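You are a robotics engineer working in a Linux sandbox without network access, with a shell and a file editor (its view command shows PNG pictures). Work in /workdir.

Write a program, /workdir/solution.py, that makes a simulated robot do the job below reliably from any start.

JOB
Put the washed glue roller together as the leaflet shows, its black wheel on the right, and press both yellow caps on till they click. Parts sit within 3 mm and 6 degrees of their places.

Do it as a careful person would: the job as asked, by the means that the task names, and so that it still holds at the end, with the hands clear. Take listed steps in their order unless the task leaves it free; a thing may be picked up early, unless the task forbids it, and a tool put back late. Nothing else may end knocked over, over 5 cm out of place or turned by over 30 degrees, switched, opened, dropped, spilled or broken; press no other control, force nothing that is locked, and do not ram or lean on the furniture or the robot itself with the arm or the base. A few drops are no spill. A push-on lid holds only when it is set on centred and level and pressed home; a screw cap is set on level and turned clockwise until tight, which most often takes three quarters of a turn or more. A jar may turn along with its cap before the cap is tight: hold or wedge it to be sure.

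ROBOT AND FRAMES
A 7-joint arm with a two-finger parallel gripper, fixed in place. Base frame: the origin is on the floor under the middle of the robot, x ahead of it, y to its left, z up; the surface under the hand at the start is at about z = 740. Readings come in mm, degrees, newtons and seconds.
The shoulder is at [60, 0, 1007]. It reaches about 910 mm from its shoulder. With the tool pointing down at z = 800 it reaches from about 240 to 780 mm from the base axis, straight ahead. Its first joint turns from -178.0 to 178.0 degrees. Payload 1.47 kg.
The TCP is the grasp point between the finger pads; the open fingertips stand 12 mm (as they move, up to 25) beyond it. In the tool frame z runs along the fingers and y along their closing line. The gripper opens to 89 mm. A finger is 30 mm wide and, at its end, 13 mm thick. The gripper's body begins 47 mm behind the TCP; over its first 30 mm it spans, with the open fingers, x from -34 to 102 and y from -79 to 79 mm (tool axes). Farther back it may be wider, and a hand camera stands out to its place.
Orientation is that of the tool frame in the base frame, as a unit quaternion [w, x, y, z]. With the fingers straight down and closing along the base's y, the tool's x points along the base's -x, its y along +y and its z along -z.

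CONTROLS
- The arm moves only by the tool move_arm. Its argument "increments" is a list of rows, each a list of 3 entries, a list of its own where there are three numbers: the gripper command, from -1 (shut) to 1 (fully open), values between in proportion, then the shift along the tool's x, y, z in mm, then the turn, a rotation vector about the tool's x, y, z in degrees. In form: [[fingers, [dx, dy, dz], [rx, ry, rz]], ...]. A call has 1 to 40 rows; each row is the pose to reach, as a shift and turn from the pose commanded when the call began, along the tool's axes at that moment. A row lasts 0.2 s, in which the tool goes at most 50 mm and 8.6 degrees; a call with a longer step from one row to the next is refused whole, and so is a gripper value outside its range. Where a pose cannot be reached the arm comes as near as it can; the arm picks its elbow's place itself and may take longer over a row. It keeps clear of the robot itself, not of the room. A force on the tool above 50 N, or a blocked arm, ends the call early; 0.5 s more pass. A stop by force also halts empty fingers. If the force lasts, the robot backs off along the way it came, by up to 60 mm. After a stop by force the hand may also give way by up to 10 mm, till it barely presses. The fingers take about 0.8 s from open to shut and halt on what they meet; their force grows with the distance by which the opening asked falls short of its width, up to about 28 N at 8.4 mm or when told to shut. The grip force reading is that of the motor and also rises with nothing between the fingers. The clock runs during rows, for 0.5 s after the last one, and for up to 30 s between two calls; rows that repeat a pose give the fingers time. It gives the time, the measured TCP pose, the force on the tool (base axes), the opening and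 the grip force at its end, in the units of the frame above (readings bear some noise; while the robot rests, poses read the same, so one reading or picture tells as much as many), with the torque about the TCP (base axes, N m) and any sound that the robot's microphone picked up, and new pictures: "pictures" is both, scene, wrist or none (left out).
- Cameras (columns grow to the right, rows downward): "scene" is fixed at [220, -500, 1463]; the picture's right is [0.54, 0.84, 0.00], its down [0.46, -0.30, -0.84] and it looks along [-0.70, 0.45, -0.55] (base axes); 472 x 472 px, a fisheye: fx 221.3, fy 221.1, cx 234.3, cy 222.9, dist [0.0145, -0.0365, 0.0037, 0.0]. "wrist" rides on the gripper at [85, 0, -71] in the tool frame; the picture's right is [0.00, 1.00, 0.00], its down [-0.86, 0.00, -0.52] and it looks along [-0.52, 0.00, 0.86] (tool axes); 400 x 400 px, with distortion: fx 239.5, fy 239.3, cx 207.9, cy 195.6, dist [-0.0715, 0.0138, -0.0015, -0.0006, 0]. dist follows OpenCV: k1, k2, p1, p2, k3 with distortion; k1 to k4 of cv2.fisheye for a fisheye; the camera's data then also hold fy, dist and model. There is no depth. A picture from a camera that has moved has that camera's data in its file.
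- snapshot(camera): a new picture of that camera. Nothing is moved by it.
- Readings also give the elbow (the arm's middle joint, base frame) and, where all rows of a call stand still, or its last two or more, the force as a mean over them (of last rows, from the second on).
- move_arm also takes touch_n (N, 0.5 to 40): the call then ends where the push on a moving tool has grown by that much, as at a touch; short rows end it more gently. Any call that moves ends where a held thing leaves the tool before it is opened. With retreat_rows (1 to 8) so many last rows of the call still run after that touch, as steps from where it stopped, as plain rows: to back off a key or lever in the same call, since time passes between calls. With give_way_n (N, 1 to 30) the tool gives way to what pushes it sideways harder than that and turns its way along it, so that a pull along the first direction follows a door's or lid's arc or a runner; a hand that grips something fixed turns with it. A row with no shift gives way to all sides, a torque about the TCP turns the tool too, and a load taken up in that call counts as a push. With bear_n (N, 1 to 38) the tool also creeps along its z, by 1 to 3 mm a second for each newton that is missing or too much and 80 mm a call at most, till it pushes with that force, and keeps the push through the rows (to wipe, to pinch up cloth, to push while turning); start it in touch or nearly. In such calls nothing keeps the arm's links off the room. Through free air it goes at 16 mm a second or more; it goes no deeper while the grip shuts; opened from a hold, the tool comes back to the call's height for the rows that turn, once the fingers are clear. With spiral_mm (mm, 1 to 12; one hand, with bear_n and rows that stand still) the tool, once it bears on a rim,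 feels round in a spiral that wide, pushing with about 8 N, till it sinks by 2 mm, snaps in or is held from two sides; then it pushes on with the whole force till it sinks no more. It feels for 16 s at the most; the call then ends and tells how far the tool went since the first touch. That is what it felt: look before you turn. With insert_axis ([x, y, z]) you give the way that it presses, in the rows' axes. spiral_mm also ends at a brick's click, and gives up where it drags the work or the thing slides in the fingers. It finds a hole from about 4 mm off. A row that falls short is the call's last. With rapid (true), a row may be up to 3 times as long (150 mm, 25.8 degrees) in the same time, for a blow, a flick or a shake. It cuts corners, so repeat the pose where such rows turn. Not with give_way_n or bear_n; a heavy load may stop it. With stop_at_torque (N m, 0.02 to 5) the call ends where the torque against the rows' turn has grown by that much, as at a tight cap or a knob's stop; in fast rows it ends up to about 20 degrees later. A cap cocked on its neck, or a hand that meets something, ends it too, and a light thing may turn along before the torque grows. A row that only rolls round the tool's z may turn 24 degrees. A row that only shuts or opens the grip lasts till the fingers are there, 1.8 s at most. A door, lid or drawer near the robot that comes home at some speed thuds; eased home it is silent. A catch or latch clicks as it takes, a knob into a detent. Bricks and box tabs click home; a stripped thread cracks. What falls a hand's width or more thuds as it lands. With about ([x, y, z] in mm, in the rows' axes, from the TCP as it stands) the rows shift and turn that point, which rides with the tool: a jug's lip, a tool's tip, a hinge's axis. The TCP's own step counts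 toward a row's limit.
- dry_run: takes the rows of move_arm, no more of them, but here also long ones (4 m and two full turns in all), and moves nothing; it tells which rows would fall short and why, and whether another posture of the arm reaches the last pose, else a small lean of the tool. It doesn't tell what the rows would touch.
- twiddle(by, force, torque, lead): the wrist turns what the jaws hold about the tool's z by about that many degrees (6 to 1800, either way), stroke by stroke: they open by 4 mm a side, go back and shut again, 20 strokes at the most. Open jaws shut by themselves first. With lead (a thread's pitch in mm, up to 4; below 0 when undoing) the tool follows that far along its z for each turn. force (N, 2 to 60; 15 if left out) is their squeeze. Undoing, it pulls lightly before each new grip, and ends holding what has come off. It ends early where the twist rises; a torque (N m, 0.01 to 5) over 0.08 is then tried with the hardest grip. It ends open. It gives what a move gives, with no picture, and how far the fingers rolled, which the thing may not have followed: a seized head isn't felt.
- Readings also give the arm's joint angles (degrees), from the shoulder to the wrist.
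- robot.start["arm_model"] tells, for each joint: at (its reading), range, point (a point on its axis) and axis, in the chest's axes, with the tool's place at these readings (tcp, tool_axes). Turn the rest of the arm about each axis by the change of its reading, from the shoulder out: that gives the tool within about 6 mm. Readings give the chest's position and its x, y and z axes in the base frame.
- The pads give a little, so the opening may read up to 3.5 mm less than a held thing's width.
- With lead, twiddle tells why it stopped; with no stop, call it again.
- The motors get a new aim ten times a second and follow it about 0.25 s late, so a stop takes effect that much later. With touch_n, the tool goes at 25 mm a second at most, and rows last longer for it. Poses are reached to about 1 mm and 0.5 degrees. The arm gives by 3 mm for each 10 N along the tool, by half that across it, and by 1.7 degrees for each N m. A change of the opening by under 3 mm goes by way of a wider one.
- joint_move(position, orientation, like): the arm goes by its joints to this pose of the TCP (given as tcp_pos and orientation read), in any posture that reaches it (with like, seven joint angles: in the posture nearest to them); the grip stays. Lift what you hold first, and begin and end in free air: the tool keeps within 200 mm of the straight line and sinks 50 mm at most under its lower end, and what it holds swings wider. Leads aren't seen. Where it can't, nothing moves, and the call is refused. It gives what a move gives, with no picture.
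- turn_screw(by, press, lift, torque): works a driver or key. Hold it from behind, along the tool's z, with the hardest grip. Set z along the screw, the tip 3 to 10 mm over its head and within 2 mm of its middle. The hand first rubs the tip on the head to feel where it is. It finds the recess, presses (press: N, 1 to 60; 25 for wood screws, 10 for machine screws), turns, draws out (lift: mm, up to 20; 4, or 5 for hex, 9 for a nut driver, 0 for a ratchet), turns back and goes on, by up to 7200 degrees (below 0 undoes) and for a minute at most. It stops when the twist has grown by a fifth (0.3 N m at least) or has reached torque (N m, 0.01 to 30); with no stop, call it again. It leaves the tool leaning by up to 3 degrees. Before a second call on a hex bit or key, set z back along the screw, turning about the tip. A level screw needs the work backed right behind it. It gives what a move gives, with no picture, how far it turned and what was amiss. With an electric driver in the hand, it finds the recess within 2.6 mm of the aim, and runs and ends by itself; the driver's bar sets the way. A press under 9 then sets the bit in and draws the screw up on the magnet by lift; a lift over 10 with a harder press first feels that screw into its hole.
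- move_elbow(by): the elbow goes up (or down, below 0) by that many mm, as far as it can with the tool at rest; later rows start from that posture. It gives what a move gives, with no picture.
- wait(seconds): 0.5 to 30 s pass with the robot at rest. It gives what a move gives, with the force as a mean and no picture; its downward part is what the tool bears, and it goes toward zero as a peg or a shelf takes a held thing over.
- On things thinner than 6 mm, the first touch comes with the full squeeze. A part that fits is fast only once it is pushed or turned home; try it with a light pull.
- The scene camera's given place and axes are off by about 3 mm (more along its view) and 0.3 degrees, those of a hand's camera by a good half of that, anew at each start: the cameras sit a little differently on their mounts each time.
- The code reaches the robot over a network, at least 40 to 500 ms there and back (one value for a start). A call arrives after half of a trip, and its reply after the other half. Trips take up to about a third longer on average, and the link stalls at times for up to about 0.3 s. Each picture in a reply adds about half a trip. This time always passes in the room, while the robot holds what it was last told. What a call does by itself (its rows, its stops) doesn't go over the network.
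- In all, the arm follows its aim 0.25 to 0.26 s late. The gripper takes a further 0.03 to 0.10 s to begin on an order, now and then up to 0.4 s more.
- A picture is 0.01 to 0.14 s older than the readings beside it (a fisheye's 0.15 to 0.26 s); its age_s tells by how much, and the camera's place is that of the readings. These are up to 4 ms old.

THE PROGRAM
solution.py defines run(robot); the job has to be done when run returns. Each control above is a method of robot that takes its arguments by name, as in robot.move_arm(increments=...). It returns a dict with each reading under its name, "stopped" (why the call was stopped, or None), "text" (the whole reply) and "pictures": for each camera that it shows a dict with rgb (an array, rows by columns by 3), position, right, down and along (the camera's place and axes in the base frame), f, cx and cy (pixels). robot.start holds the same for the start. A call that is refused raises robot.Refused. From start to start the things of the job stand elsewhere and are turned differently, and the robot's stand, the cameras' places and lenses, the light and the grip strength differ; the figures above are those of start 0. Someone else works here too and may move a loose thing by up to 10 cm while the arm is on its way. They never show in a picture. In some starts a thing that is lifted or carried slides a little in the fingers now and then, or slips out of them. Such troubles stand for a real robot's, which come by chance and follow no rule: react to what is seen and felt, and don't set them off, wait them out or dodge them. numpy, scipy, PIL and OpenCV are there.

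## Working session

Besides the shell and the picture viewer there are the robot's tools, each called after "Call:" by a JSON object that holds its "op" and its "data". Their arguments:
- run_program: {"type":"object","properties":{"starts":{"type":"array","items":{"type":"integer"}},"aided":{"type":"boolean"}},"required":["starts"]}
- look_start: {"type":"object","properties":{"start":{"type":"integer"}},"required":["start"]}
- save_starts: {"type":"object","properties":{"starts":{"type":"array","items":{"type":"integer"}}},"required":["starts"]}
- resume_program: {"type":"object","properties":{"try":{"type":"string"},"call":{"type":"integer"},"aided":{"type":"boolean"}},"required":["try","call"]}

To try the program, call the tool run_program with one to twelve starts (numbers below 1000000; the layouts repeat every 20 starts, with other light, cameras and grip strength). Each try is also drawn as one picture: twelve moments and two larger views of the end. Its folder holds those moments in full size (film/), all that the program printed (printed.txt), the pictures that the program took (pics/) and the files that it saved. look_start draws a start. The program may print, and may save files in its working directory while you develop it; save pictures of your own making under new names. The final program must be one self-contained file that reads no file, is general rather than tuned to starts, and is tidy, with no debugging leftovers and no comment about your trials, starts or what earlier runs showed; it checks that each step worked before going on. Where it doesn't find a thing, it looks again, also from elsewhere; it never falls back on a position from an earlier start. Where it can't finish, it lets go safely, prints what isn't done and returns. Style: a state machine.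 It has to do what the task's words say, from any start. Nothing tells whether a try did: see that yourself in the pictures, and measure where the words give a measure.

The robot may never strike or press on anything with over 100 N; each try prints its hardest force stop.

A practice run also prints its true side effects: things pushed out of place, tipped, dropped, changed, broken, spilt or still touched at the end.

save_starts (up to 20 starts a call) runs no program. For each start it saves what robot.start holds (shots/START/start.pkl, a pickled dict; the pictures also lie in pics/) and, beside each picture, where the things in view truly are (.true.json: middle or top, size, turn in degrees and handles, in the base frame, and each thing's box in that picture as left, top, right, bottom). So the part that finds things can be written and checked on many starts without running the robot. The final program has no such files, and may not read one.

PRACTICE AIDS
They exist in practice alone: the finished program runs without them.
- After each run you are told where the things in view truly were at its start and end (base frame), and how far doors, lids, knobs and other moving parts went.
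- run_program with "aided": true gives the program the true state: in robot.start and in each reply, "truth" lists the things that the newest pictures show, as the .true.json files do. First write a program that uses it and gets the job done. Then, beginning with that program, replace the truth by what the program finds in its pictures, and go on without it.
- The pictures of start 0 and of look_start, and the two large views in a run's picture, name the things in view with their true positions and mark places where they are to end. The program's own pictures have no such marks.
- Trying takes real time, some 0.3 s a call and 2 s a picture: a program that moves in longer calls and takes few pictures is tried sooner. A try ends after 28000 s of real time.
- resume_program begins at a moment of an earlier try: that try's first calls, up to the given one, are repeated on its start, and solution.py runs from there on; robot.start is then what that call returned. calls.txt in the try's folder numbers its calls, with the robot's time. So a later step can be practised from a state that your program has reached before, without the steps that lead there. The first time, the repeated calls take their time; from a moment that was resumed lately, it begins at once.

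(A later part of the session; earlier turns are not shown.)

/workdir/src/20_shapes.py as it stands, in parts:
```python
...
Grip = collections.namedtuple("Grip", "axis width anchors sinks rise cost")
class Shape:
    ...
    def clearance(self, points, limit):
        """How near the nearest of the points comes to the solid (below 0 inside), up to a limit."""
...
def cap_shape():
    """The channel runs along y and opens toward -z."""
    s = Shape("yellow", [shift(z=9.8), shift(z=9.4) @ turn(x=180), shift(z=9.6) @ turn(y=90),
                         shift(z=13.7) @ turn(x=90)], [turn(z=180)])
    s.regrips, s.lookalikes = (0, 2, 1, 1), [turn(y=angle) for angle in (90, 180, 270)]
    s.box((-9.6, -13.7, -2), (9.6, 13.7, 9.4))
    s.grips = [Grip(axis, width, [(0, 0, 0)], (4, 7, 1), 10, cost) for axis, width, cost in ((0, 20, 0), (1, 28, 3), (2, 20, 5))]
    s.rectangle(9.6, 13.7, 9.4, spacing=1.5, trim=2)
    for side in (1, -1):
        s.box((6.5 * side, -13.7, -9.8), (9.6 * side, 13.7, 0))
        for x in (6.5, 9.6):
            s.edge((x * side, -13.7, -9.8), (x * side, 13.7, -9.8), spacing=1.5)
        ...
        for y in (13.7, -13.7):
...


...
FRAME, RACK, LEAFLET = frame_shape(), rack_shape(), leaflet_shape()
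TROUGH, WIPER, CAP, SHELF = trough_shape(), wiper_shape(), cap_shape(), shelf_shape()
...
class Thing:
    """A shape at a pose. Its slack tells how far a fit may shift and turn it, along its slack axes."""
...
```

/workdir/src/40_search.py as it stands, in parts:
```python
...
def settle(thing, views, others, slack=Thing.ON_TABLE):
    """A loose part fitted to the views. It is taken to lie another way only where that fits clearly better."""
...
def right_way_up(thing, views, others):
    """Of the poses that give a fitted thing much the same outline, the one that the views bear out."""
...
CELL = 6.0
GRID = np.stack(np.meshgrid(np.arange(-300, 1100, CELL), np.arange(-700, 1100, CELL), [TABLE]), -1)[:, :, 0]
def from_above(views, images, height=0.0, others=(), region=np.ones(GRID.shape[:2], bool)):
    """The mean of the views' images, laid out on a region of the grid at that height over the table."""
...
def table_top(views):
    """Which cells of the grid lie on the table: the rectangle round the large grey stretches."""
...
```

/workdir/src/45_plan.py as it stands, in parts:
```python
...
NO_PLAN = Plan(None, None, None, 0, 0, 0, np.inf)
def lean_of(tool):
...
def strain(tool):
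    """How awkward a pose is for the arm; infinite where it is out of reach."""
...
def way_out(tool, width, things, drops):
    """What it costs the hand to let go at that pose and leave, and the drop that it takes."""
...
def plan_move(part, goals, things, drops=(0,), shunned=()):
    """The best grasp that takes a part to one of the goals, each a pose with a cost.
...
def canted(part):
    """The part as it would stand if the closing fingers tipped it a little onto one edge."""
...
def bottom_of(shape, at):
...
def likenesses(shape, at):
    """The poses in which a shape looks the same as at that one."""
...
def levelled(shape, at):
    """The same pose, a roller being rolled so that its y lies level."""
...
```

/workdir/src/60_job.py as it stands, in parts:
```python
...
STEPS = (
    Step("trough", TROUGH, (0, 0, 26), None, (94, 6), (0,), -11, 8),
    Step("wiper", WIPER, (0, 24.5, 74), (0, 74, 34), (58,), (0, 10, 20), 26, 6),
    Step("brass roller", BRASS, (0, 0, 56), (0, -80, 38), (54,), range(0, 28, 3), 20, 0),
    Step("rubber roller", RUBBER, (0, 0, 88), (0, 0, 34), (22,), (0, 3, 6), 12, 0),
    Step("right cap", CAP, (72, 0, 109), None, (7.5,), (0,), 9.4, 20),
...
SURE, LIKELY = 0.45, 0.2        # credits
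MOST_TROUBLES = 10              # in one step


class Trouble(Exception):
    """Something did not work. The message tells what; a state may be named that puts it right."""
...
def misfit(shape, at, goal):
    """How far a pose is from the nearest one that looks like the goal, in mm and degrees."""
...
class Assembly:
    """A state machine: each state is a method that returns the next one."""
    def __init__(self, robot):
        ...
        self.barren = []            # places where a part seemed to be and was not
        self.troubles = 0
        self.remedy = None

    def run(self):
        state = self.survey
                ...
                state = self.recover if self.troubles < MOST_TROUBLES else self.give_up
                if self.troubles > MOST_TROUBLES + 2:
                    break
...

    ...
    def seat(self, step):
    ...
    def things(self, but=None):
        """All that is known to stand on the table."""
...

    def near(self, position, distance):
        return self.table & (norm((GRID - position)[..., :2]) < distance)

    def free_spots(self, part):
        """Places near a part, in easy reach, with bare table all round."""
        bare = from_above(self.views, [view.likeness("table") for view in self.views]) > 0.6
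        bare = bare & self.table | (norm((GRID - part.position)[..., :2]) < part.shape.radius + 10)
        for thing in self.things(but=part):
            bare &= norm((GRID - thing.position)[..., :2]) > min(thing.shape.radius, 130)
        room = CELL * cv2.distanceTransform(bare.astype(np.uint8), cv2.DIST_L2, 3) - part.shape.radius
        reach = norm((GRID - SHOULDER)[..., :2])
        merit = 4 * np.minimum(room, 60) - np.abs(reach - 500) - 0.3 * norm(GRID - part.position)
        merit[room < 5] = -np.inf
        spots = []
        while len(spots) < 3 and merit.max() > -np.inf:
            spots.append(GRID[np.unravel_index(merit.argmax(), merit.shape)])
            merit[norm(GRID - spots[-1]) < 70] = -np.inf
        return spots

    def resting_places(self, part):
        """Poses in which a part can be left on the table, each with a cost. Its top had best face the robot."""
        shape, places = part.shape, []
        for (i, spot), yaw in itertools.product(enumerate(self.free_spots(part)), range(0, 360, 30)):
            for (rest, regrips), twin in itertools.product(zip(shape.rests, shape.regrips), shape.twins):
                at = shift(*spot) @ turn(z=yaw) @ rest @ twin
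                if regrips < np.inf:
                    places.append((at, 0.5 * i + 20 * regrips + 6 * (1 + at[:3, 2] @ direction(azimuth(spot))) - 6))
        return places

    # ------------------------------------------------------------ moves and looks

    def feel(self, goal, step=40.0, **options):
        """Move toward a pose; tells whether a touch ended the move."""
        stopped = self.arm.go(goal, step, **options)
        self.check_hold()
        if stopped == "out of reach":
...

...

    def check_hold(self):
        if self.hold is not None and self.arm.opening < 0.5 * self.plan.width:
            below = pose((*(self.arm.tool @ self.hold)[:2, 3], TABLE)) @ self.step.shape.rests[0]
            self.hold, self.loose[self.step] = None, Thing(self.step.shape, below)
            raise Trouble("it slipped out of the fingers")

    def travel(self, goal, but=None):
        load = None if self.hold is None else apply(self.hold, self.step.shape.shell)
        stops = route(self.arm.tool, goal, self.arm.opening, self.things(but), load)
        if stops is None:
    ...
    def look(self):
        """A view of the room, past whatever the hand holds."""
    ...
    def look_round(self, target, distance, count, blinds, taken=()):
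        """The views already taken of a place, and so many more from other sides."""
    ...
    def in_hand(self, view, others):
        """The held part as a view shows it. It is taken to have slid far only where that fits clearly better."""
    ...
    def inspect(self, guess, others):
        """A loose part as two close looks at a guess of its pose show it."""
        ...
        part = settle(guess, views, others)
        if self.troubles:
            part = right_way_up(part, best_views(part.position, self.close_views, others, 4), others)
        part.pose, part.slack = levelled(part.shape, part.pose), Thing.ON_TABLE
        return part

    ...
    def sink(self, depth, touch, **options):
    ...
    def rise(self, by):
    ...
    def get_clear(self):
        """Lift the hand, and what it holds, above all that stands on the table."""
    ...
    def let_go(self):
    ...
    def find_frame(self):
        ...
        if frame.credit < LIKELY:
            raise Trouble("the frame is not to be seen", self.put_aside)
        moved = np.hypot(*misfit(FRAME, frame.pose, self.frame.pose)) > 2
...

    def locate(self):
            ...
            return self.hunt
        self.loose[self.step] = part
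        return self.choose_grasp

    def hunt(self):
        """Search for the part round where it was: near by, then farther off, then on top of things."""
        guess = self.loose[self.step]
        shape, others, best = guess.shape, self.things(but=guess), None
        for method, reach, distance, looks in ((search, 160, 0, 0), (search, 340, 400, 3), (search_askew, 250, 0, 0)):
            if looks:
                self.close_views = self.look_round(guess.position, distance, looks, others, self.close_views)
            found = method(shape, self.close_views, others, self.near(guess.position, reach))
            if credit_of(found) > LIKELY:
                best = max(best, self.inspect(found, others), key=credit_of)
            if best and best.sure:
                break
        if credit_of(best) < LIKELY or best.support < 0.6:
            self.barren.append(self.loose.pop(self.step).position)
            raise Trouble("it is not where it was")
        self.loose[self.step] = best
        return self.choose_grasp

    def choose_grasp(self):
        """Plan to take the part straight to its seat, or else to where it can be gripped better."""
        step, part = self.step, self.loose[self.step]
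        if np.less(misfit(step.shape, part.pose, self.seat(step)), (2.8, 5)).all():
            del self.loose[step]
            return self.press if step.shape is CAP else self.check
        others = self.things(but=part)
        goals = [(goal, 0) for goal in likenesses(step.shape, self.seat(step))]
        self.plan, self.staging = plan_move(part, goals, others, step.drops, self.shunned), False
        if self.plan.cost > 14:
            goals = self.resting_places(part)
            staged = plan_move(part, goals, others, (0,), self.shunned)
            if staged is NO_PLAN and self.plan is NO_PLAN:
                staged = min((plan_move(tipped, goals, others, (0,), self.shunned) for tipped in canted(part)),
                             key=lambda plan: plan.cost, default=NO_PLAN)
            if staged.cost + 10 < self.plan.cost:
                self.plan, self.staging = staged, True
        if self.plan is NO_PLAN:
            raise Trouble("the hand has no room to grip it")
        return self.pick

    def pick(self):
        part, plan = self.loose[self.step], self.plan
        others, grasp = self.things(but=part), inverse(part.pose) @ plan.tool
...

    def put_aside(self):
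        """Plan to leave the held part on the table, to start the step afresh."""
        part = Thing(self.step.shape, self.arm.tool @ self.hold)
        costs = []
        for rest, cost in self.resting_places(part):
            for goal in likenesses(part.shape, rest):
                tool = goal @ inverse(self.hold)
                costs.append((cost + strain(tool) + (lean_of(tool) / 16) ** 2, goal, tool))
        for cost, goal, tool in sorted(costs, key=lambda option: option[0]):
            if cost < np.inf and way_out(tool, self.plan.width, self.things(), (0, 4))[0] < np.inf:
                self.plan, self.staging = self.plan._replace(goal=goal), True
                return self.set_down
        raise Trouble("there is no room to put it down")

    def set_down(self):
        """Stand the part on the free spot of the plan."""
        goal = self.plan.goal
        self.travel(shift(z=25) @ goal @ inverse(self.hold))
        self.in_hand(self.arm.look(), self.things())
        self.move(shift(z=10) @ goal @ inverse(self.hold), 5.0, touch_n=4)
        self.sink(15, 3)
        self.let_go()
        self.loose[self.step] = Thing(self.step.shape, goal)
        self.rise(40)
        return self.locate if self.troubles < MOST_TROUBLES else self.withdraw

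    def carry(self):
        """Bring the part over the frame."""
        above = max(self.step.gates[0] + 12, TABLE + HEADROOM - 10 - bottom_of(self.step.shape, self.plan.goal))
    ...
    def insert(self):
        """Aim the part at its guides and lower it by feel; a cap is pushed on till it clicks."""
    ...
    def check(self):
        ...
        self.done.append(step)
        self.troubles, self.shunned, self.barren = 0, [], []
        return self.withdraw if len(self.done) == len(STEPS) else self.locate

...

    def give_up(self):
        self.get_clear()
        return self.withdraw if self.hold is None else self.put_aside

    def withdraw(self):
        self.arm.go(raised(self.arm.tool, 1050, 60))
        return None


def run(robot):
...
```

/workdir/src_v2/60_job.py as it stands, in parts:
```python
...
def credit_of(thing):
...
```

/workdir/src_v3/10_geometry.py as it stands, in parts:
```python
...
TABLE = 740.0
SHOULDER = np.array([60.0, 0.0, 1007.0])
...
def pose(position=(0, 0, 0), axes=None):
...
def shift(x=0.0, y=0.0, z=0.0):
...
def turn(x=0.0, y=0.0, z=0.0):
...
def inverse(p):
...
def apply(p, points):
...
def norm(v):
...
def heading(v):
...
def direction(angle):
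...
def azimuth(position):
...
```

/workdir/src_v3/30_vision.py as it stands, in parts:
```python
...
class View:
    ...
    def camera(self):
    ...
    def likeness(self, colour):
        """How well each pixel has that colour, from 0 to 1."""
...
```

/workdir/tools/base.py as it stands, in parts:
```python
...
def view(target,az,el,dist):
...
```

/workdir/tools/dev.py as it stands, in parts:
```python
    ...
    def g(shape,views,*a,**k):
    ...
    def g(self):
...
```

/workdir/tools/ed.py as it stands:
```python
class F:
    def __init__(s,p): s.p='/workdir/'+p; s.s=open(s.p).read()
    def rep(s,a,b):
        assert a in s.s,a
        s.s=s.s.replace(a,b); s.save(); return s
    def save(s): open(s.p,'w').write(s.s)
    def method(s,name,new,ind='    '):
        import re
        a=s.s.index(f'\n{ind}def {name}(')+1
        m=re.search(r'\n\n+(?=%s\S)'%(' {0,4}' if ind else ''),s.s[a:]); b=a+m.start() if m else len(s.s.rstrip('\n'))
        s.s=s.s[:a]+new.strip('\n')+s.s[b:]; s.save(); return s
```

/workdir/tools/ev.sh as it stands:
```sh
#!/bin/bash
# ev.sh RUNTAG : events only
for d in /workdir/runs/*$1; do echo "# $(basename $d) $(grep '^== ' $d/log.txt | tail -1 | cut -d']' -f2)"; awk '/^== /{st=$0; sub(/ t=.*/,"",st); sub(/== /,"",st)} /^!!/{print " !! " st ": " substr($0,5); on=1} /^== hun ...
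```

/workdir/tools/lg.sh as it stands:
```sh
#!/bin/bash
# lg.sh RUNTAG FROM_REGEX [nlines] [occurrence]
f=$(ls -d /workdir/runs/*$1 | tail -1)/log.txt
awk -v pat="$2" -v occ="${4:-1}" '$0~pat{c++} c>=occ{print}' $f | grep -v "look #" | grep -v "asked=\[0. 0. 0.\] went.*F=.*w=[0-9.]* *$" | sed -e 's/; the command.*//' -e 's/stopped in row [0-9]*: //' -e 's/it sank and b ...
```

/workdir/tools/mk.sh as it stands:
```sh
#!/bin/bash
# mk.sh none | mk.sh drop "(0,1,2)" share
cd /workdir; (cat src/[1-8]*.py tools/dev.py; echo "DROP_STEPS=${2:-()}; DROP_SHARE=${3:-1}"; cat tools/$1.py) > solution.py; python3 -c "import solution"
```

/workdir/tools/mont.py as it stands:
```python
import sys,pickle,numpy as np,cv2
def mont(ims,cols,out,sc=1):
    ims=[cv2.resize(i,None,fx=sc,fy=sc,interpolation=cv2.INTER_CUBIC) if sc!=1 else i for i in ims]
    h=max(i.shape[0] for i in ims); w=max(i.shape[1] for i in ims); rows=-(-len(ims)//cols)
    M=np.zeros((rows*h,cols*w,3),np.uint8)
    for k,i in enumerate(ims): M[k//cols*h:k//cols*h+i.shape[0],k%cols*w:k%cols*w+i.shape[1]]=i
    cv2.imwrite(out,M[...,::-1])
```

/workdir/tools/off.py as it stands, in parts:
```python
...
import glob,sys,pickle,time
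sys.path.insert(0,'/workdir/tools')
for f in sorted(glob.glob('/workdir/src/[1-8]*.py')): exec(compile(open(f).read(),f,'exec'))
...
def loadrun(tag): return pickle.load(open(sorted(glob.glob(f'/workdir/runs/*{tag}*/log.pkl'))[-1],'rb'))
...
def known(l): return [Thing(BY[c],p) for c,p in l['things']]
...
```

View /workdir/out/a.png

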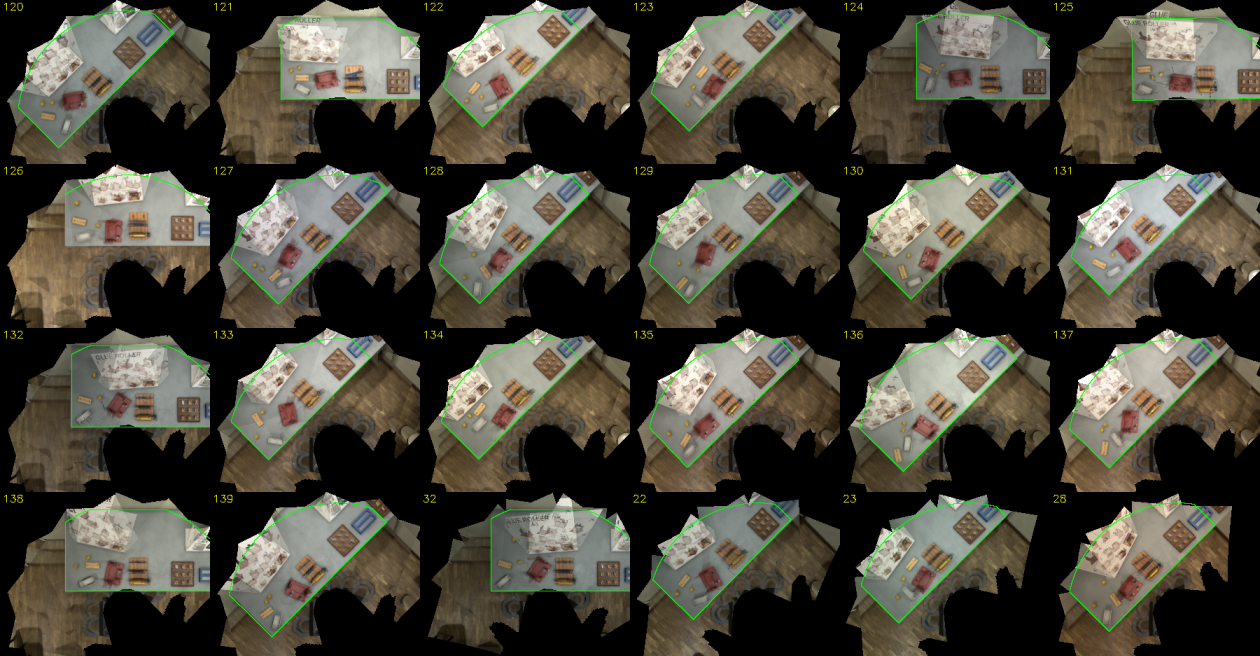

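```bash
cd /workdir && tools/lg.sh 020_start32 "inspect #98" 34 | grep -v "fit red"; tools/ev.sh 020_start22 | grep -B2 "slipped"; tools/ev.sh 020_start28 | grep -B2 "slipped"; tools/ev.sh 020_start23 | grep -B2 "slipped"
```

```text
 inspect #98 [527.3 -319.9 741.8] up=[0. 1. -0.] sup=0.97 cr=0.94 cl=0.64 TRUE ([527.0, -319.0, 741.0], 90)
== choose_grasp [wiper] t=702.3 cpu=215
 misfit 439.3 mm 117.0 deg [68.9 -427.8 -72.2]
 plan w=32+20 lean=53/37 drop=0 cost=23.8 staging=False at=[512. -311. 767.] goalup=[0. 0. 1.]
== pick [wiper] t=702.3 cpu=217
 fit blue [99] moved=[0.5 0.8 0.4 -0. -0.1 0.] sup=1.00/223 cr=0.93 cl=0.70
 fit blue [99] moved=[-0.2 0.1 0.8 -1.3 -0. 0.] sup=0.99/223 cr=0.93 cl=0.72
 mv t=715.8 {touch_n: 5} asked=[33.2 -19.5 -28.6] went=[31.2 -19.2 -29.2] F=[-0.5, 0.3, -0.7] w=52.0 
 fit blue [100] moved=[0.4 -0.3 0. -0. 0.1 -0.] sup=0.93/223 cr=0.87 cl=0.61
 fit blue [100] moved=[-0.1 0. 0.9 -3.4 0. -0.] sup=1.00/211 cr=0.93 cl=0.70
 mv t=718.2 {touch_n: 5} asked=[18.4 -9.9 -10.4] went=[18.2 -9.3 -10.8] F=[-0.8, 1.0, 0.3] w=52.0 
 mv t=722.6 {give_way_n: 3, touch_n: 20} asked=[-0. 0. 45.] went=[-0.1 -0.2 44.8] F=[-0.1, -0.7, -0.4] w=32.1 lift=-26.1 
 hand #101 [-0.1 0.2 0.1 0.7 0.1 0.] sup=0.96 cl=0.67
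== carry [wiper] t=722.6 cpu=218
== insert [wiper] t=730.9 cpu=218
 hand #102 [-0.1 0.2 -0.1 -0.5 0. -0.] sup=0.90 cl=0.67
 mv t=733.3 {touch_n: 8} asked=[0.4 -1.3 -14.5] went=[1.8 -3.1 -11.9] F=[-0.6, 0.0, -0.9] w=32.1 lift=64.9 
 hand #103 [-0.2 0.1 -0.1 -0.7 0.1 -0.] sup=0.94 cl=0.68
 mv t=735.2 {touch_n: 8} asked=[-0.3 0.9 -1.7] went=[0.8 0.3 -2.] F=[0.1, 0.0, -0.9] w=32.1 lift=62.9 
 hand #104 [-0.1 0.2 -0.1 -0.8 0. 0.] sup=0.97 cl=0.69
 mv t=737.1 {touch_n: 8} asked=[-1. -0.3 -0.] went=[-0.5 1.3 -0.6] F=[0.1, -0.3, -0.7] w=32.1 lift=62.3 
 hand #105 [-0.2 0.2 -0.1 -0.7 0.1 -0.] sup=0.94 cl=0.67
 mv t=739.8 {touch_n: 3} asked=[0. 0. -12.] went=[0.3 0.8 -7.4] F=[-0.7, 0.6, -0.1] w=32.1 lift=54.9 TOUCH
 mv t=751.8 {bear_n: 6, spiral_mm: 2.5} asked=[0. 0. 0.] went=[0. 1.4 -57.6] F=[0.1, -0.1, 0.6] w=0.0 lift=-2.7 the held thing left the tool
!! Trouble(it slipped out of the fingers)
== recover [wiper] t=751.8 cpu=222
 mv t=755.2 {give_way_n: 3, touch_n: 20} asked=[0. 0. 60.4] went=[0.4 -1. 60.7] F=[0.1, -0.8, 0.1] w=0.0 
== locate [wiper] t=755.2 cpu=222
 inspect #107 [447.9 114.6 767.6] up=[0.28 -0.32 0.91] sup=0.42 cr=0.05 cl=0.12 TRUE ([458.0, 107.0, 814.0], 2)
== hunt [wiper] t=763.5 cpu=223
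 inspect #75 [799.2 185.3 741.6] up=[0. 1. 0.] sup=0.99 cr=0.96 cl=0.59 TRUE ([798, 185, 741], 90)
 plan w=32+20 lean=30/30 drop=0 cost=20.0 staging=True at=[803. 192. 769.] goalup=[0. 1. 0.]
 !! pick [wiper]: ('it slipped out of the fingers')
--
 inspect #123 [807.9 198.9 741.6] up=[-0. 1. -0.] sup=0.98 cr=0.95 cl=0.59 TRUE ([807, 199, 741], 90)
 plan w=32+20 lean=30/30 drop=0 cost=30.1 staging=True at=[812. 206. 769.] goalup=[0. 1. 0.]
 !! set_down [wiper]: ('it slipped out of the fingers')
--
 inspect #130 [801.8 164.7 741.8] up=[0. 1. -0.] sup=0.97 cr=0.94 cl=0.54 TRUE ([801, 164, 741], 90)
 plan w=32+20 lean=60/30 drop=0 cost=15.3 staging=False at=[787. 179. 766.] goalup=[0. 0. 1.]
 !! insert [wiper]: ('it slipped out of the fingers')
--
 inspect #293 [114.2 571.2 749.6] up=[-1. 0. -0.] sup=0.78 cr=0.70 cl=0.43 TRUE ([115, 571, 750], 90)
 plan w=28+20 lean=0/0 drop=0 cost=25.0 staging=True at=[114. 571. 770.] goalup=[-1. 0. 0.]
 !! set_down [left cap]: ('it slipped out of the fingers')
```

```bash
cd /workdir && export OMP_NUM_THREADS=1 OPENBLAS_NUM_THREADS=1 && cat > /tmp/e3.py <<'E'
import sys; sys.path.insert(0,'/workdir/tools')
from ed import F
s=F('src/60_job.py')
s.rep('''MOST_TROUBLES = 10              # in one step
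''','''MOST_TROUBLES = 12              # in one step, counting each new grip
SET_DOWN_DROPS = (0, 3, 6, 9, 12)
''')
s.rep('''        self.troubles = 0
        self.remedy = None
''','''        self.troubles = 0
        self.stagings = 0           # how often the part has been set down since it last fell
        self.remedy = None
''')
s.rep("if self.troubles > MOST_TROUBLES + 2:","if self.troubles > MOST_TROUBLES + 3:")
s.method('free_spots','''
    def free_spots(self, part):
        """Places near a part, in easy reach, with bare table all round."""
        greys = [view.likeness("table") * (1 - view.likeness("white")) for view in self.views]
        distance = norm((GRID - part.position)[..., :2])
        bare = (((from_above(self.views, greys) > 0.6) | (distance < part.shape.radius + 10)) & self.table).astype(np.uint8)
        for thing in self.things(but=part):
            cells = (apply(thing.pose, thing.shape.shell) - GRID[0, 0])[:, :2] / CELL
            cv2.fillConvexPoly(bare, cv2.convexHull(np.round(cells).astype(np.int32)), 0)
        room = CELL * cv2.distanceTransform(bare, cv2.DIST_L2, 3) - part.shape.radius
        merit = 4 * np.minimum(room, 50) - np.abs(norm((GRID - SHOULDER)[..., :2]) - 500) - 0.3 * distance
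        merit[room < 5] = -np.inf
        spots = []
        while len(spots) < 4 and merit.max() > -np.inf:
            spots.append(GRID[np.unravel_index(merit.argmax(), merit.shape)])
            merit[norm(GRID - spots[-1]) < 90] = -np.inf
        return spots
''')
s.rep("places.append((at, 0.5 * i + 20 * regrips + 6 * (1 + at[:3, 2] @ direction(azimuth(spot))) - 6))","places.append((at, 0.5 * i + 25 * regrips + 4 * (1 + at[:3, 2] @ direction(azimuth(spot)))))")
s.method('check_hold','''
    def check_hold(self):
        if self.hold is not None and self.arm.opening < 0.5 * self.plan.width:
            last = (self.arm.tool @ self.hold)[:3, 3]
            below = shift(*last[:2], TABLE) @ self.step.shape.rests[0]
            self.loose[self.step] = Thing(self.step.shape, self.plan.goal if norm(last - self.plan.goal[:3, 3]) < 20 else below)
            self.hold, self.stagings = None, 0
            raise Trouble("it slipped out of the fingers")
''')
s.rep('''        if self.troubles:
            part = right_way_up(''','''        if part.shape.lookalikes and (self.troubles or part.shape is CAP):
            part = right_way_up(''')
s.rep('''        self.loose[self.step] = part
        return self.choose_grasp

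    def hunt''','''        self.adopt(part)
        return self.choose_grasp

    def hunt''')
s.method('hunt','''
    def hunt(self):
        """Search for the part: in its seat, round where it was, farther off, then on top of things."""
        guess = self.loose[self.step]
        shape, others, best = guess.shape, self.things(but=guess), None

        def in_seat(*_):
            part = settle(Thing(shape, self.seat(self.step)), self.close_views, others)
            return part if part.sure else None

        for method, reach, looks in ((in_seat, 0, 0), (search, 160, 0), (search, 340, 3), (search_askew, 250, 0)):
            if looks:
                self.close_views = self.look_round(guess.position, 400, looks, others, self.close_views)
            found = method(shape, self.close_views, others, self.near(guess.position, reach))
            if credit_of(found) > LIKELY:
                best = max(best, self.inspect(found, others), key=credit_of)
            if best and best.sure:
                break
        if credit_of(best) < LIKELY or best.support < 0.55:
            self.barren.append(self.loose.pop(self.step).position)
            raise Trouble("it is not where it was")
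        self.adopt(best)
        return self.choose_grasp
''')
s.rep('''    def near(self, position, distance):''','''    def adopt(self, part):
        """Take a part for this step. If it was meant for a later one, that step gets this one's."""
        for step, other in self.loose.items():
            if other.shape is part.shape and norm(other.position - part.position) < 15:
                self.loose[step] = self.loose[self.step]
        self.loose[self.step] = part

    def near(self, position, distance):''')
s.method('choose_grasp','''
    def choose_grasp(self):
        """Plan to take the part straight to its seat, or else to where it can be gripped better."""
        step, part = self.step, self.loose[self.step]
        if np.less(misfit(step.shape, part.pose, self.seat(step)), (2.8, 5)).all():
            del self.loose[step]
            return self.press if step.shape is CAP else self.check
        others = self.things(but=part)
        goals = [(goal, 0) for goal in likenesses(step.shape, self.seat(step))]
        self.plan, self.staging = plan_move(part, goals, others, step.drops, self.shunned), False
        reluctance = 10 + 15 * self.stagings
        if self.plan.cost > 4 + reluctance:
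            goals = self.resting_places(part)
            staged = plan_move(part, goals, others, SET_DOWN_DROPS, self.shunned)
            if staged is NO_PLAN and self.plan is NO_PLAN:
                staged = min((plan_move(tipped, goals, others, SET_DOWN_DROPS, self.shunned) for tipped in canted(part)),
                             key=lambda plan: plan.cost, default=NO_PLAN)
            if staged.cost + reluctance < self.plan.cost:
                self.plan, self.staging = staged, True
        if self.plan is NO_PLAN:
            raise Trouble("the hand has no room to grip it")
        return self.pick
''')
s.method('put_aside','''
    def put_aside(self):
        """Plan to leave the held part on the table, to start the step afresh; failing that, where it came from."""
        part = Thing(self.step.shape, self.arm.tool @ self.hold)
        options = []
        for rest, cost in self.resting_places(part):
            for goal in likenesses(part.shape, rest):
                tool = goal @ inverse(self.hold)
                options.append((cost + strain(tool) + (lean_of(tool) / 16) ** 2, goal, tool))
        self.plan, self.staging = self.plan._replace(goal=self.plan.tool @ self.plan.hold, drop=0), True
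        for cost, goal, tool in sorted((o for o in options if o[0] < np.inf), key=lambda option: option[0]):
            leaving, drop = way_out(tool, self.plan.width, self.things(), SET_DOWN_DROPS)
            if leaving < np.inf:
                self.plan = self.plan._replace(goal=goal, drop=drop)
                break
        return self.set_down
''')
s.method('set_down','''
    def set_down(self):
        """Stand the part on the free spot of the plan."""
        above = shift(z=self.plan.drop + 15) @ self.plan.goal
        self.travel(shift(z=15) @ above @ inverse(self.hold))
        self.in_hand(self.arm.look(), self.things())
        if not self.feel(above @ inverse(self.hold), 5.0, touch_n=3):
            self.sink(20, 3)
        self.let_go()
        self.loose[self.step] = Thing(self.step.shape, self.plan.goal)
        self.troubles, self.stagings = self.troubles + 1, self.stagings + 1
        self.rise(40)
        return self.locate if self.troubles < MOST_TROUBLES else self.give_up
''')
s.rep("self.troubles, self.shunned, self.barren = 0, [], []","self.troubles, self.stagings, self.shunned, self.barren = 0, 0, [], []")
s.method('give_up','''
    def give_up(self):
        """Leave the held part on the table, or else gently on whatever is under it."""
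        if self.hold is not None and self.troubles > MOST_TROUBLES:
            self.sink(self.arm.tool[2, 3] - TABLE, 3)
            self.let_go()
        self.get_clear()
        return self.withdraw if self.hold is None else self.put_aside
''')
E
python3 /tmp/e3.py && cat > tools/t27.py <<'E'
# offline planning of regrips
exec(open('/workdir/tools/off.py').read())
tag=sys.argv[1]; L=loadrun(tag)
class R: start={'orientation':[0,0,1,0],'tcp_pos':[443,248,1077],'gripper_width':89}
J=Assembly(R); J.views=[v for v in map(mkview,L[:8]) if v.camera[2,3]>1180]; J.table=table_top(J.views)
K=known(L[14]); g=lambda s:[t for t in K if t.shape is s]
J.frame,J.rack,J.leaflet=g(FRAME)[0],g(RACK)[0],g(LEAFLET)[0]
rng=np.random.default_rng(int(sys.argv[2]))
for k,ri in eval(sys.argv[3]):
    st=STEPS[k]; J.done=list(STEPS[:k]); J.loose={}
    for s in STEPS[k+1:]:
        c=g(s.shape)
        if c: J.loose[s]=c[-1]
    while True:
        p=J.frame.position+np.r_[rng.uniform(-300,300,2),0]
        t=Thing(st.shape,shift(*p)@turn(z=rng.uniform(0,360))@st.shape.rests[ri])
        if J.near(p,10).any() and 300<norm((p-SHOULDER)[:2])<750 and all(o.shape.clearance(apply(inverse(o.pose),apply(t.pose,t.shape.shell)),20)>3 for o in J.things()): break
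    J.loose[st]=t; J.stagings=0; J.shunned=[]; line=f'{st.name} rest{ri} r={norm((p-SHOULDER)[:2]):.0f}: '
    for n in range(5):
        t0=time.time()
        try: J.choose_grasp()
        except Trouble as e: line+=' NO ROOM'; break
        P=J.plan; line+=f'| w{P.width:.0f} {lean_of(P.tool):.0f}/{lean_of(P.goal@inverse(P.hold)):.0f} d{P.drop} c{P.cost:.0f} up{P.goal[2,:3].round().astype(int)} r{norm((P.goal[:2,3]-SHOULDER[:2])):.0f} {time.time()-t0:.0f}s'
        if not J.staging: line+=' SEAT'; break
        J.shunned.append(P.tool); J.stagings+=1; J.loose[st]=Thing(st.shape,P.goal)
    print(line,flush=True)
E
(python3 tools/t27.py 020_start28 1 "[(1,0),(1,0),(4,1),(4,2),(4,3),(0,1),(0,2),(0,3),(6,1)]" > out/p1.txt 2>&1 & python3 tools/t27.py 019_start10 2 "[(1,0),(1,0),(5,1),(5,2),(5,3),(0,1),(0,2),(2,0),(3,0)]" > out/p2.txt 2>&1; wait); cat out/p1.txt out/p2.txt
```

```text
wiper rest0 r=725: | w52 12/12 d0 c8 up[0 1 0] r699 1s| w32 12/12 d0 c7 up[0 1 0] r699 1s| w32 60/30 d0 c23 up[0 0 1] r498 1s SEAT
wiper rest0 r=572: | w52 0/0 d0 c7 up[0 1 0] r475 1s| w32 6/6 d0 c6 up[0 1 0] r475 1s| w52 0/0 d0 c7 up[0 1 0] r475 2s| w52 0/0 d0 c7 up[0 1 0] r475 2s| w22 0/0 d0 c8 up[0 1 0] r475 2s
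right cap rest1 r=603: | w28 12/12 d0 c59 up[ 0  0 -1] r512 2s| w28 60/30 d12 c39 up[-1  0  0] r512 2s| w28 60/30 d12 c26 up[0 0 1] r512 3s| w20 0/0 d0 c0 up[0 0 1] r469 0s SEAT
right cap rest2 r=300: | w28 6/6 d0 c28 up[-1  0  0] r500 1s| w28 0/0 d0 c28 up[-1  0  0] r500 3s| w20 0/0 d0 c30 up[-1  0  0] r500 4s| w20 0/0 d0 c30 up[-1  0  0] r500 4s| w28 24/24 d0 c31 up[-1  0  0] r500 4s
right cap rest3 r=503: | w20 60/30 d0 c11 up[0 0 1] r469 0s SEAT
trough rest1 r=609: | w56 37/53 d0 c43 up[1 0 0] r499 3s| w56 53/37 d12 c16 up[0 0 1] r499 7s| w56 12/12 d0 c1 up[0 0 1] r474 1s SEAT
trough rest2 r=524: | w28 53/37 d0 c38 up[1 0 0] r568 2s| w56 60/30 d9 c22 up[0 0 1] r536 5s| w56 12/12 d0 c1 up[0 0 1] r474 1s SEAT
trough rest3 r=582: | w56 0/0 d0 c28 up[-1  0  0] r499 4s| w56 53/37 d12 c16 up[0 0 1] r499 8s| w56 12/12 d0 c1 up[0 0 1] r474 1s SEAT
shelf rest1 r=497:  NO ROOM
wiper rest0 r=543:  NO ROOM
wiper rest0 r=520:  NO ROOM
left cap rest1 r=457: | w20 30/60 d9 c48 up[0 1 0] r498 2s| w20 60/30 d0 c11 up[0 0 1] r404 0s SEAT
left cap rest2 r=513: | w28 0/0 d0 c28 up[-1  0  0] r501 2s| w28 0/0 d0 c28 up[-1  0  0] r501 2s| w20 0/0 d0 c30 up[-1  0  0] r501 2s| w20 0/0 d0 c30 up[-1  0  0] r501 2s| w28 0/0 d0 c32 up[-1  0  0] r501 2s
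left cap rest3 r=631: | w20 6/6 d0 c27 up[0 1 0] r499 2s| w20 45/45 d0 c21 up[0 0 1] r404 1s SEAT
trough rest1 r=376: | w56 60/30 d0 c35 up[1 0 0] r523 4s| w56 60/30 d9 c22 up[0 0 1] r523 5s| w56 12/12 d0 c1 up[0 0 1] r381 1s SEAT
trough rest2 r=309: | w28 53/37 d0 c37 up[-1  0  0] r523 2s| w56 60/30 d9 c22 up[0 0 1] r523 5s| w56 12/12 d0 c1 up[0 0 1] r381 1s SEAT
brass roller rest0 r=459: | w40 0/10 d21 c4 up[0 0 1] r381 3s SEAT
rubber roller rest0 r=499: | w24 0/0 d0 c1 up[0 0 1] r381 1s SEAT
```

```bash
cd /workdir && export OMP_NUM_THREADS=1 OPENBLAS_NUM_THREADS=1 && cat > tools/t28.py <<'E'
exec(open('/workdir/tools/off.py').read())
fr=Thing(FRAME,shift(60+470*np.cos(1),470*np.sin(1),740)@turn(z=float(sys.argv[2])))
k,ri={'w':(1,0),'c':(4,2)}[sys.argv[1]]; st=STEPS[k]
things=[fr]+[Thing(s.shape,fr.pose@shift(*s.seat)) for s in STEPS[:k]]
for r in (380,450,520,590,660,730):
    line=f'{r}: '
    for h in (180,150,120,90,60,0):
        rest=st.shape.rests[ri]; at=shift(60+r,0,740)@turn(z=h-heading(rest[:3,2]))@rest; t=Thing(st.shape,at)
        P=plan_move(t,[(g,0) for g in likenesses(st.shape,fr.pose@shift(*st.seat))],things,st.drops)
        line+=f' {P.cost:4.0f}'
        if k==4:
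            P=plan_move(t,[(shift(560,0,740)@turn(z=y)@st.shape.rests[0],0) for y in range(0,360,30)],things,(0,3,6,9,12,15)); line+=f'/{P.cost:3.0f} d{P.drop}'
    print(line,flush=True)
E
python3 tools/t28.py w 20 > out/p1.txt & python3 tools/t28.py c 20 > out/p2.txt; wait; cat out/p1.txt out/p2.txt
```

```text
380:   inf  inf   15   15   16   19
450:   inf   23   15   15   17   20
520:    27   23   15   15   19  inf
590:    23   22   15   15   24  inf
660:    23   21   15   20  inf  inf
730:    23   19   15  inf  inf  inf
380:   inf/inf d0  inf/ 27 d12  inf/ 14 d12  inf/ 14 d12  inf/ 14 d12  inf/ 18 d12
450:   inf/inf d0  inf/ 22 d12  inf/ 14 d12  inf/ 14 d12  inf/ 14 d12  inf/ 18 d12
520:   inf/ 22 d12  inf/ 22 d12  inf/ 14 d12  inf/ 14 d12  inf/ 16 d12  inf/ 20 d12
590:   inf/ 22 d12  inf/ 22 d12  inf/ 14 d12  inf/ 14 d12  inf/ 20 d12  inf/inf d0
660:   inf/ 22 d12  inf/ 21 d12  inf/ 14 d12  inf/ 18 d12  inf/inf d0  inf/inf d0
730:   inf/ 22 d12  inf/ 18 d12  inf/ 14 d12  inf/inf d0  inf/inf d0  inf/inf d0
```

```bash
cd /workdir && export OMP_NUM_THREADS=1 OPENBLAS_NUM_THREADS=1 && cat > /tmp/e4.py <<'E'
import sys; sys.path.insert(0,'/workdir/tools')
from ed import F
s=F('src/60_job.py')
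s.rep("places.append((at, 0.5 * i + 25 * regrips + 4 * (1 + at[:3, 2] @ direction(azimuth(spot)))))","places.append((at, 0.5 * i + 35 * regrips + 8 * abs(0.25 + at[:3, 2] @ direction(azimuth(spot)))))")
s.rep("each with a cost. Its top had best face the robot.","each with a cost. Its top had best face sideways.")
s.rep("SET_DOWN_DROPS = (0, 3, 6, 9, 12)","SET_DOWN_DROPS = (0, 3, 6, 9, 12, 15)")
F('src/20_shapes.py').rep("s.grips = [Grip(axis, width, [(0, 0, 0)], (4, 7, 1), 10, cost) for axis, width, cost in ((0, 20, 0), (1, 28, 3), (2, 20, 5))]",
"""s.grips = [Grip(0, 20, [(0, 0, 0)], (4, 7, 1), 10, 0), Grip(1, 28, [(0, 0, 0), (0, 0, 5)], (4, 7, 1), 10, 3),
               Grip(2, 20, [(0, 0, 0)], (4, 7, 1), 10, 5)]""")
E
python3 /tmp/e4.py; sed -i 's/        except Trouble as e: line+=. NO ROOM.; break/        except Trouble as e: line+=" NO ROOM "+str([(o.shape.colour,round(c)) for o in J.things(but=t) for c in [o.shape.clearance(apply(inverse(o.pose),apply(t.pose,t.shape.shell)),60)] if c<60])+str(len(J.free_spots(t))); break/' tools/t27.py
(python3 tools/t27.py 020_start28 1 "[(1,0)]*8+[(4,1),(4,2)]*3" > out/p1.txt 2>&1 & python3 tools/t27.py 019_start10 2 "[(1,0)]*8+[(5,1),(5,2)]*3" > out/p2.txt 2>&1; wait); cat out/p1.txt out/p2.txt
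```

```text
wiper rest0 r=725: | w52 12/12 d0 c8 up[0 1 0] r718 2s| w52 12/12 d0 c8 up[0 1 0] r718 2s| w22 0/0 d0 c9 up[0 1 0] r718 2s| w22 18/18 d0 c10 up[0 1 0] r718 2s| w22 6/6 d0 c11 up[0 1 0] r718 2s
wiper rest0 r=572: | w32 6/6 d0 c7 up[0 1 0] r496 2s| w32 60/30 d0 c15 up[0 0 1] r498 1s SEAT
wiper rest0 r=503: | w32 60/30 d0 c15 up[0 0 1] r498 3s SEAT
wiper rest0 r=609: | w32 6/6 d0 c7 up[0 1 0] r496 2s| w32 60/30 d0 c15 up[0 0 1] r498 1s SEAT
wiper rest0 r=503: | w32 60/30 d0 c15 up[0 0 1] r498 2s SEAT
wiper rest0 r=524: | w32 6/6 d0 c7 up[0 1 0] r563 3s| w32 6/6 d0 c6 up[0 1 0] r531 3s| w32 60/30 d0 c15 up[0 0 1] r498 1s SEAT
wiper rest0 r=497: | w32 6/6 d0 c7 up[0 1 0] r563 2s| w32 6/6 d0 c6 up[0 1 0] r531 2s| w32 60/30 d0 c15 up[0 0 1] r498 1s SEAT
wiper rest0 r=680: | w32 60/30 d0 c15 up[0 0 1] r498 2s SEAT
right cap rest1 r=609: | w20 24/11 d0 c76 up[ 0  0 -1] r501 19s| w20 60/30 d9 c46 up[0 1 0] r501 4s| w20 0/0 d0 c35 up[0 1 0] r501 6s| w20 60/30 d0 c15 up[0 0 1] r469 1s SEAT
right cap rest2 r=538: | w28 30/60 d0 c26 up[0 0 1] r469 6s SEAT
right cap rest1 r=328: | w20 60/30 d9 c46 up[ 0 -1  0] r501 3s| w20 0/0 d0 c35 up[ 0 -1  0] r501 4s| w20 60/30 d0 c11 up[0 0 1] r469 1s SEAT
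right cap rest2 r=631: | w28 0/0 d0 c39 up[-1  0  0] r501 2s| w28 60/30 d0 c14 up[0 0 1] r469 1s SEAT
right cap rest1 r=580: | w20 60/30 d9 c46 up[0 1 0] r501 2s| w20 0/0 d0 c35 up[0 1 0] r501 3s| w20 60/30 d0 c11 up[0 0 1] r469 0s SEAT
right cap rest2 r=619: | w28 6/6 d0 c41 up[-1  0  0] r501 3s| w28 60/30 d0 c14 up[0 0 1] r469 1s SEAT
wiper rest0 r=543:  NO ROOM [('beech', 3)]4
wiper rest0 r=520:  NO ROOM [('red', 43), ('oak', 17), ('white', 18), ('black', 35)]4
wiper rest0 r=499:  NO ROOM [('oak', 10), ('brass', 34), ('black', 29)]4
wiper rest0 r=539:  NO ROOM [('red', 18), ('white', 22), ('yellow', 14), ('yellow', 14)]4
wiper rest0 r=535:  NO ROOM [('red', 31), ('oak', 8), ('white', 31), ('black', 55)]4
wiper rest0 r=310:  NO ROOM [('red', 12), ('oak', 26), ('brass', 49), ('grey', 49)]4
wiper rest0 r=317:  NO ROOM [('red', 8), ('grey', 42)]4
wiper rest0 r=459:  NO ROOM [('red', 13), ('beech', 53), ('grey', 57)]4
left cap rest1 r=499: | w20 60/30 d9 c46 up[ 0 -1  0] r499 5s| w20 37/53 d0 c15 up[0 0 1] r404 1s SEAT
left cap rest2 r=559: | w28 53/37 d0 c16 up[0 0 1] r404 5s SEAT
left cap rest1 r=450: | w20 37/53 d9 c50 up[ 0 -1  0] r499 5s| w20 37/53 d0 c15 up[0 0 1] r404 1s SEAT
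left cap rest2 r=376: | w28 60/30 d0 c17 up[0 0 1] r404 5s SEAT
left cap rest1 r=450: | w20 30/60 d9 c54 up[0 1 0] r501 5s| w20 53/37 d0 c11 up[0 0 1] r404 1s SEAT
left cap rest2 r=444: | w20 12/12 d12 c45 up[-1  0  0] r501 4s| w28 0/0 d0 c39 up[-1  0  0] r501 4s| w28 45/45 d0 c16 up[0 0 1] r404 1s SEAT
```

```bash
cd /workdir && export OMP_NUM_THREADS=1 OPENBLAS_NUM_THREADS=1 && cat > /tmp/e5.py <<'E'
import sys; sys.path.insert(0,'/workdir/tools')
from ed import F
s=F('src/60_job.py')
s.method('resting_places','''
    def resting_places(self, part):
        """Poses in which a part can be left on the table, each with a cost. Its top had best face sideways."""
        shape, places = part.shape, []
        for (i, spot), yaw in itertools.product(enumerate(self.free_spots(part)), range(0, 360, 30)):
            for rest, regrips in zip(shape.rests, shape.regrips):
                at = shift(*spot) @ turn(z=yaw) @ rest
                cost = 35 * regrips + 0.5 * i + abs(norm((spot - SHOULDER)[:2]) - 500) / 25
                cost += 8 * abs(0.25 + at[:3, 2] @ direction(azimuth(spot)))
                cost += sum(8 for used in self.stagings if norm(used[:3, 3] - spot) < 60 and used[:3, 2] @ at[:3, 2] > 0.7)
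                places += [(at @ twin, cost) for twin in shape.twins if cost < np.inf]
        return places
''')
s.rep("self.stagings = 0           # how often the part has been set down since it last fell","self.stagings = []          # where the part has been set down since it last fell")
s.rep("self.hold, self.stagings = None, 0","self.hold, self.stagings = None, []")
s.rep("reluctance = 10 + 15 * self.stagings","reluctance = 14 + 15 * len(self.stagings)")
s.rep("if self.plan.cost > 4 + reluctance:","if self.plan.cost > 2 + reluctance:")
s.rep("        self.troubles, self.stagings = self.troubles + 1, self.stagings + 1\n","        self.stagings.append(self.plan.goal)\n        self.troubles += 1\n")
s.rep("self.troubles, self.stagings, self.shunned, self.barren = 0, 0, [], []","self.troubles, self.stagings, self.shunned, self.barren = 0, [], [], []")
s.rep('''        part.pose, part.slack = levelled(part.shape, part.pose), Thing.ON_TABLE
''','''        part.pose = shift(z=max(0, TABLE - bottom_of(part.shape, part.pose))) @ levelled(part.shape, part.pose)
        part.slack = Thing.ON_TABLE
''')
E
python3 /tmp/e5.py; sed -i 's/J.stagings=0/J.stagings=[]/; s/J.stagings+=1/J.stagings.append(P.goal)/; s/p=J.frame.position+np.r_\[rng.uniform(-300,300,2),0\]/p=np.r_[J.frame.position[:2]+rng.uniform(-300,300,2),740]/' tools/t27.py
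(python3 tools/t27.py 020_start28 1 "[(1,0)]*8" > out/p1.txt 2>&1 & python3 tools/t27.py 019_start10 2 "[(1,0)]*14" > out/p2.txt 2>&1; wait); cat out/p1.txt out/p2.txt
```

```text
wiper rest0 r=725: | w52 6/6 d0 c9 up[0 1 0] r496 1s| w32 60/30 d0 c15 up[0 0 1] r498 1s SEAT
wiper rest0 r=572: | w32 6/6 d0 c7 up[0 1 0] r496 1s| w32 60/30 d0 c15 up[0 0 1] r498 0s SEAT
wiper rest0 r=503: | w32 60/30 d0 c15 up[0 0 1] r498 0s SEAT
wiper rest0 r=609: | w32 6/6 d0 c7 up[0 1 0] r496 1s| w32 60/30 d0 c15 up[0 0 1] r498 0s SEAT
wiper rest0 r=503: | w32 60/30 d0 c15 up[0 0 1] r498 0s SEAT
wiper rest0 r=524: | w32 6/6 d0 c7 up[0 1 0] r496 2s| w32 60/30 d0 c15 up[0 0 1] r498 1s SEAT
wiper rest0 r=497: | w32 6/6 d0 c7 up[0 1 0] r496 1s| w32 60/30 d0 c15 up[0 0 1] r498 1s SEAT
wiper rest0 r=680: | w32 60/30 d0 c15 up[0 0 1] r498 0s SEAT
wiper rest0 r=543: | w32 45/45 d0 c18 up[0 0 1] r357 2s SEAT
wiper rest0 r=520: | w32 6/6 d0 c9 up[0 1 0] r522 2s| w32 6/6 d0 c9 up[0 1 0] r512 2s| w32 60/30 d0 c15 up[0 0 1] r357 1s SEAT
wiper rest0 r=499: | w32 6/6 d0 c9 up[0 1 0] r522 1s| w32 6/6 d0 c9 up[0 1 0] r512 2s| w32 60/30 d0 c15 up[0 0 1] r357 1s SEAT
wiper rest0 r=539: | w32 6/6 d0 c9 up[0 1 0] r522 1s| w32 6/6 d0 c9 up[0 1 0] r512 2s| w32 60/30 d0 c15 up[0 0 1] r357 1s SEAT
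wiper rest0 r=535: | w32 12/12 d0 c9 up[0 1 0] r522 1s| w32 6/6 d0 c9 up[0 1 0] r512 2s| w32 60/30 d0 c15 up[0 0 1] r357 1s SEAT
wiper rest0 r=310: | w32 6/6 d0 c9 up[0 1 0] r522 1s| w32 6/6 d0 c9 up[0 1 0] r512 1s| w32 60/30 d0 c15 up[0 0 1] r357 1s SEAT
wiper rest0 r=317: | w22 0/0 d0 c11 up[0 1 0] r522 1s| w32 6/6 d0 c9 up[0 1 0] r512 1s| w32 60/30 d0 c15 up[0 0 1] r357 1s SEAT
wiper rest0 r=459: | w32 6/6 d0 c9 up[0 1 0] r522 1s| w32 6/6 d0 c9 up[0 1 0] r512 1s| w32 60/30 d0 c15 up[0 0 1] r357 0s SEAT
wiper rest0 r=499: | w32 53/37 d0 c17 up[0 0 1] r357 1s SEAT
wiper rest0 r=302: | w32 60/30 d0 c15 up[0 0 1] r357 0s SEAT
wiper rest0 r=559: | w32 12/12 d0 c9 up[0 1 0] r522 1s| w32 6/6 d0 c9 up[0 1 0] r512 1s| w32 60/30 d0 c15 up[0 0 1] r357 1s SEAT
wiper rest0 r=450: | w32 37/53 d0 c22 up[0 0 1] r357 1s SEAT
wiper rest0 r=376: | w32 6/6 d0 c9 up[0 1 0] r522 1s| w32 6/6 d0 c9 up[0 1 0] r512 1s| w32 60/30 d0 c15 up[0 0 1] r357 0s SEAT
wiper rest0 r=361: | w32 6/6 d0 c9 up[0 1 0] r522 1s| w32 6/6 d0 c9 up[0 1 0] r512 1s| w32 60/30 d0 c15 up[0 0 1] r357 1s SEAT
```

```bash
cd /workdir && export OMP_NUM_THREADS=1 OPENBLAS_NUM_THREADS=1 && tools/mk.sh none
```

```text
(no output)
```

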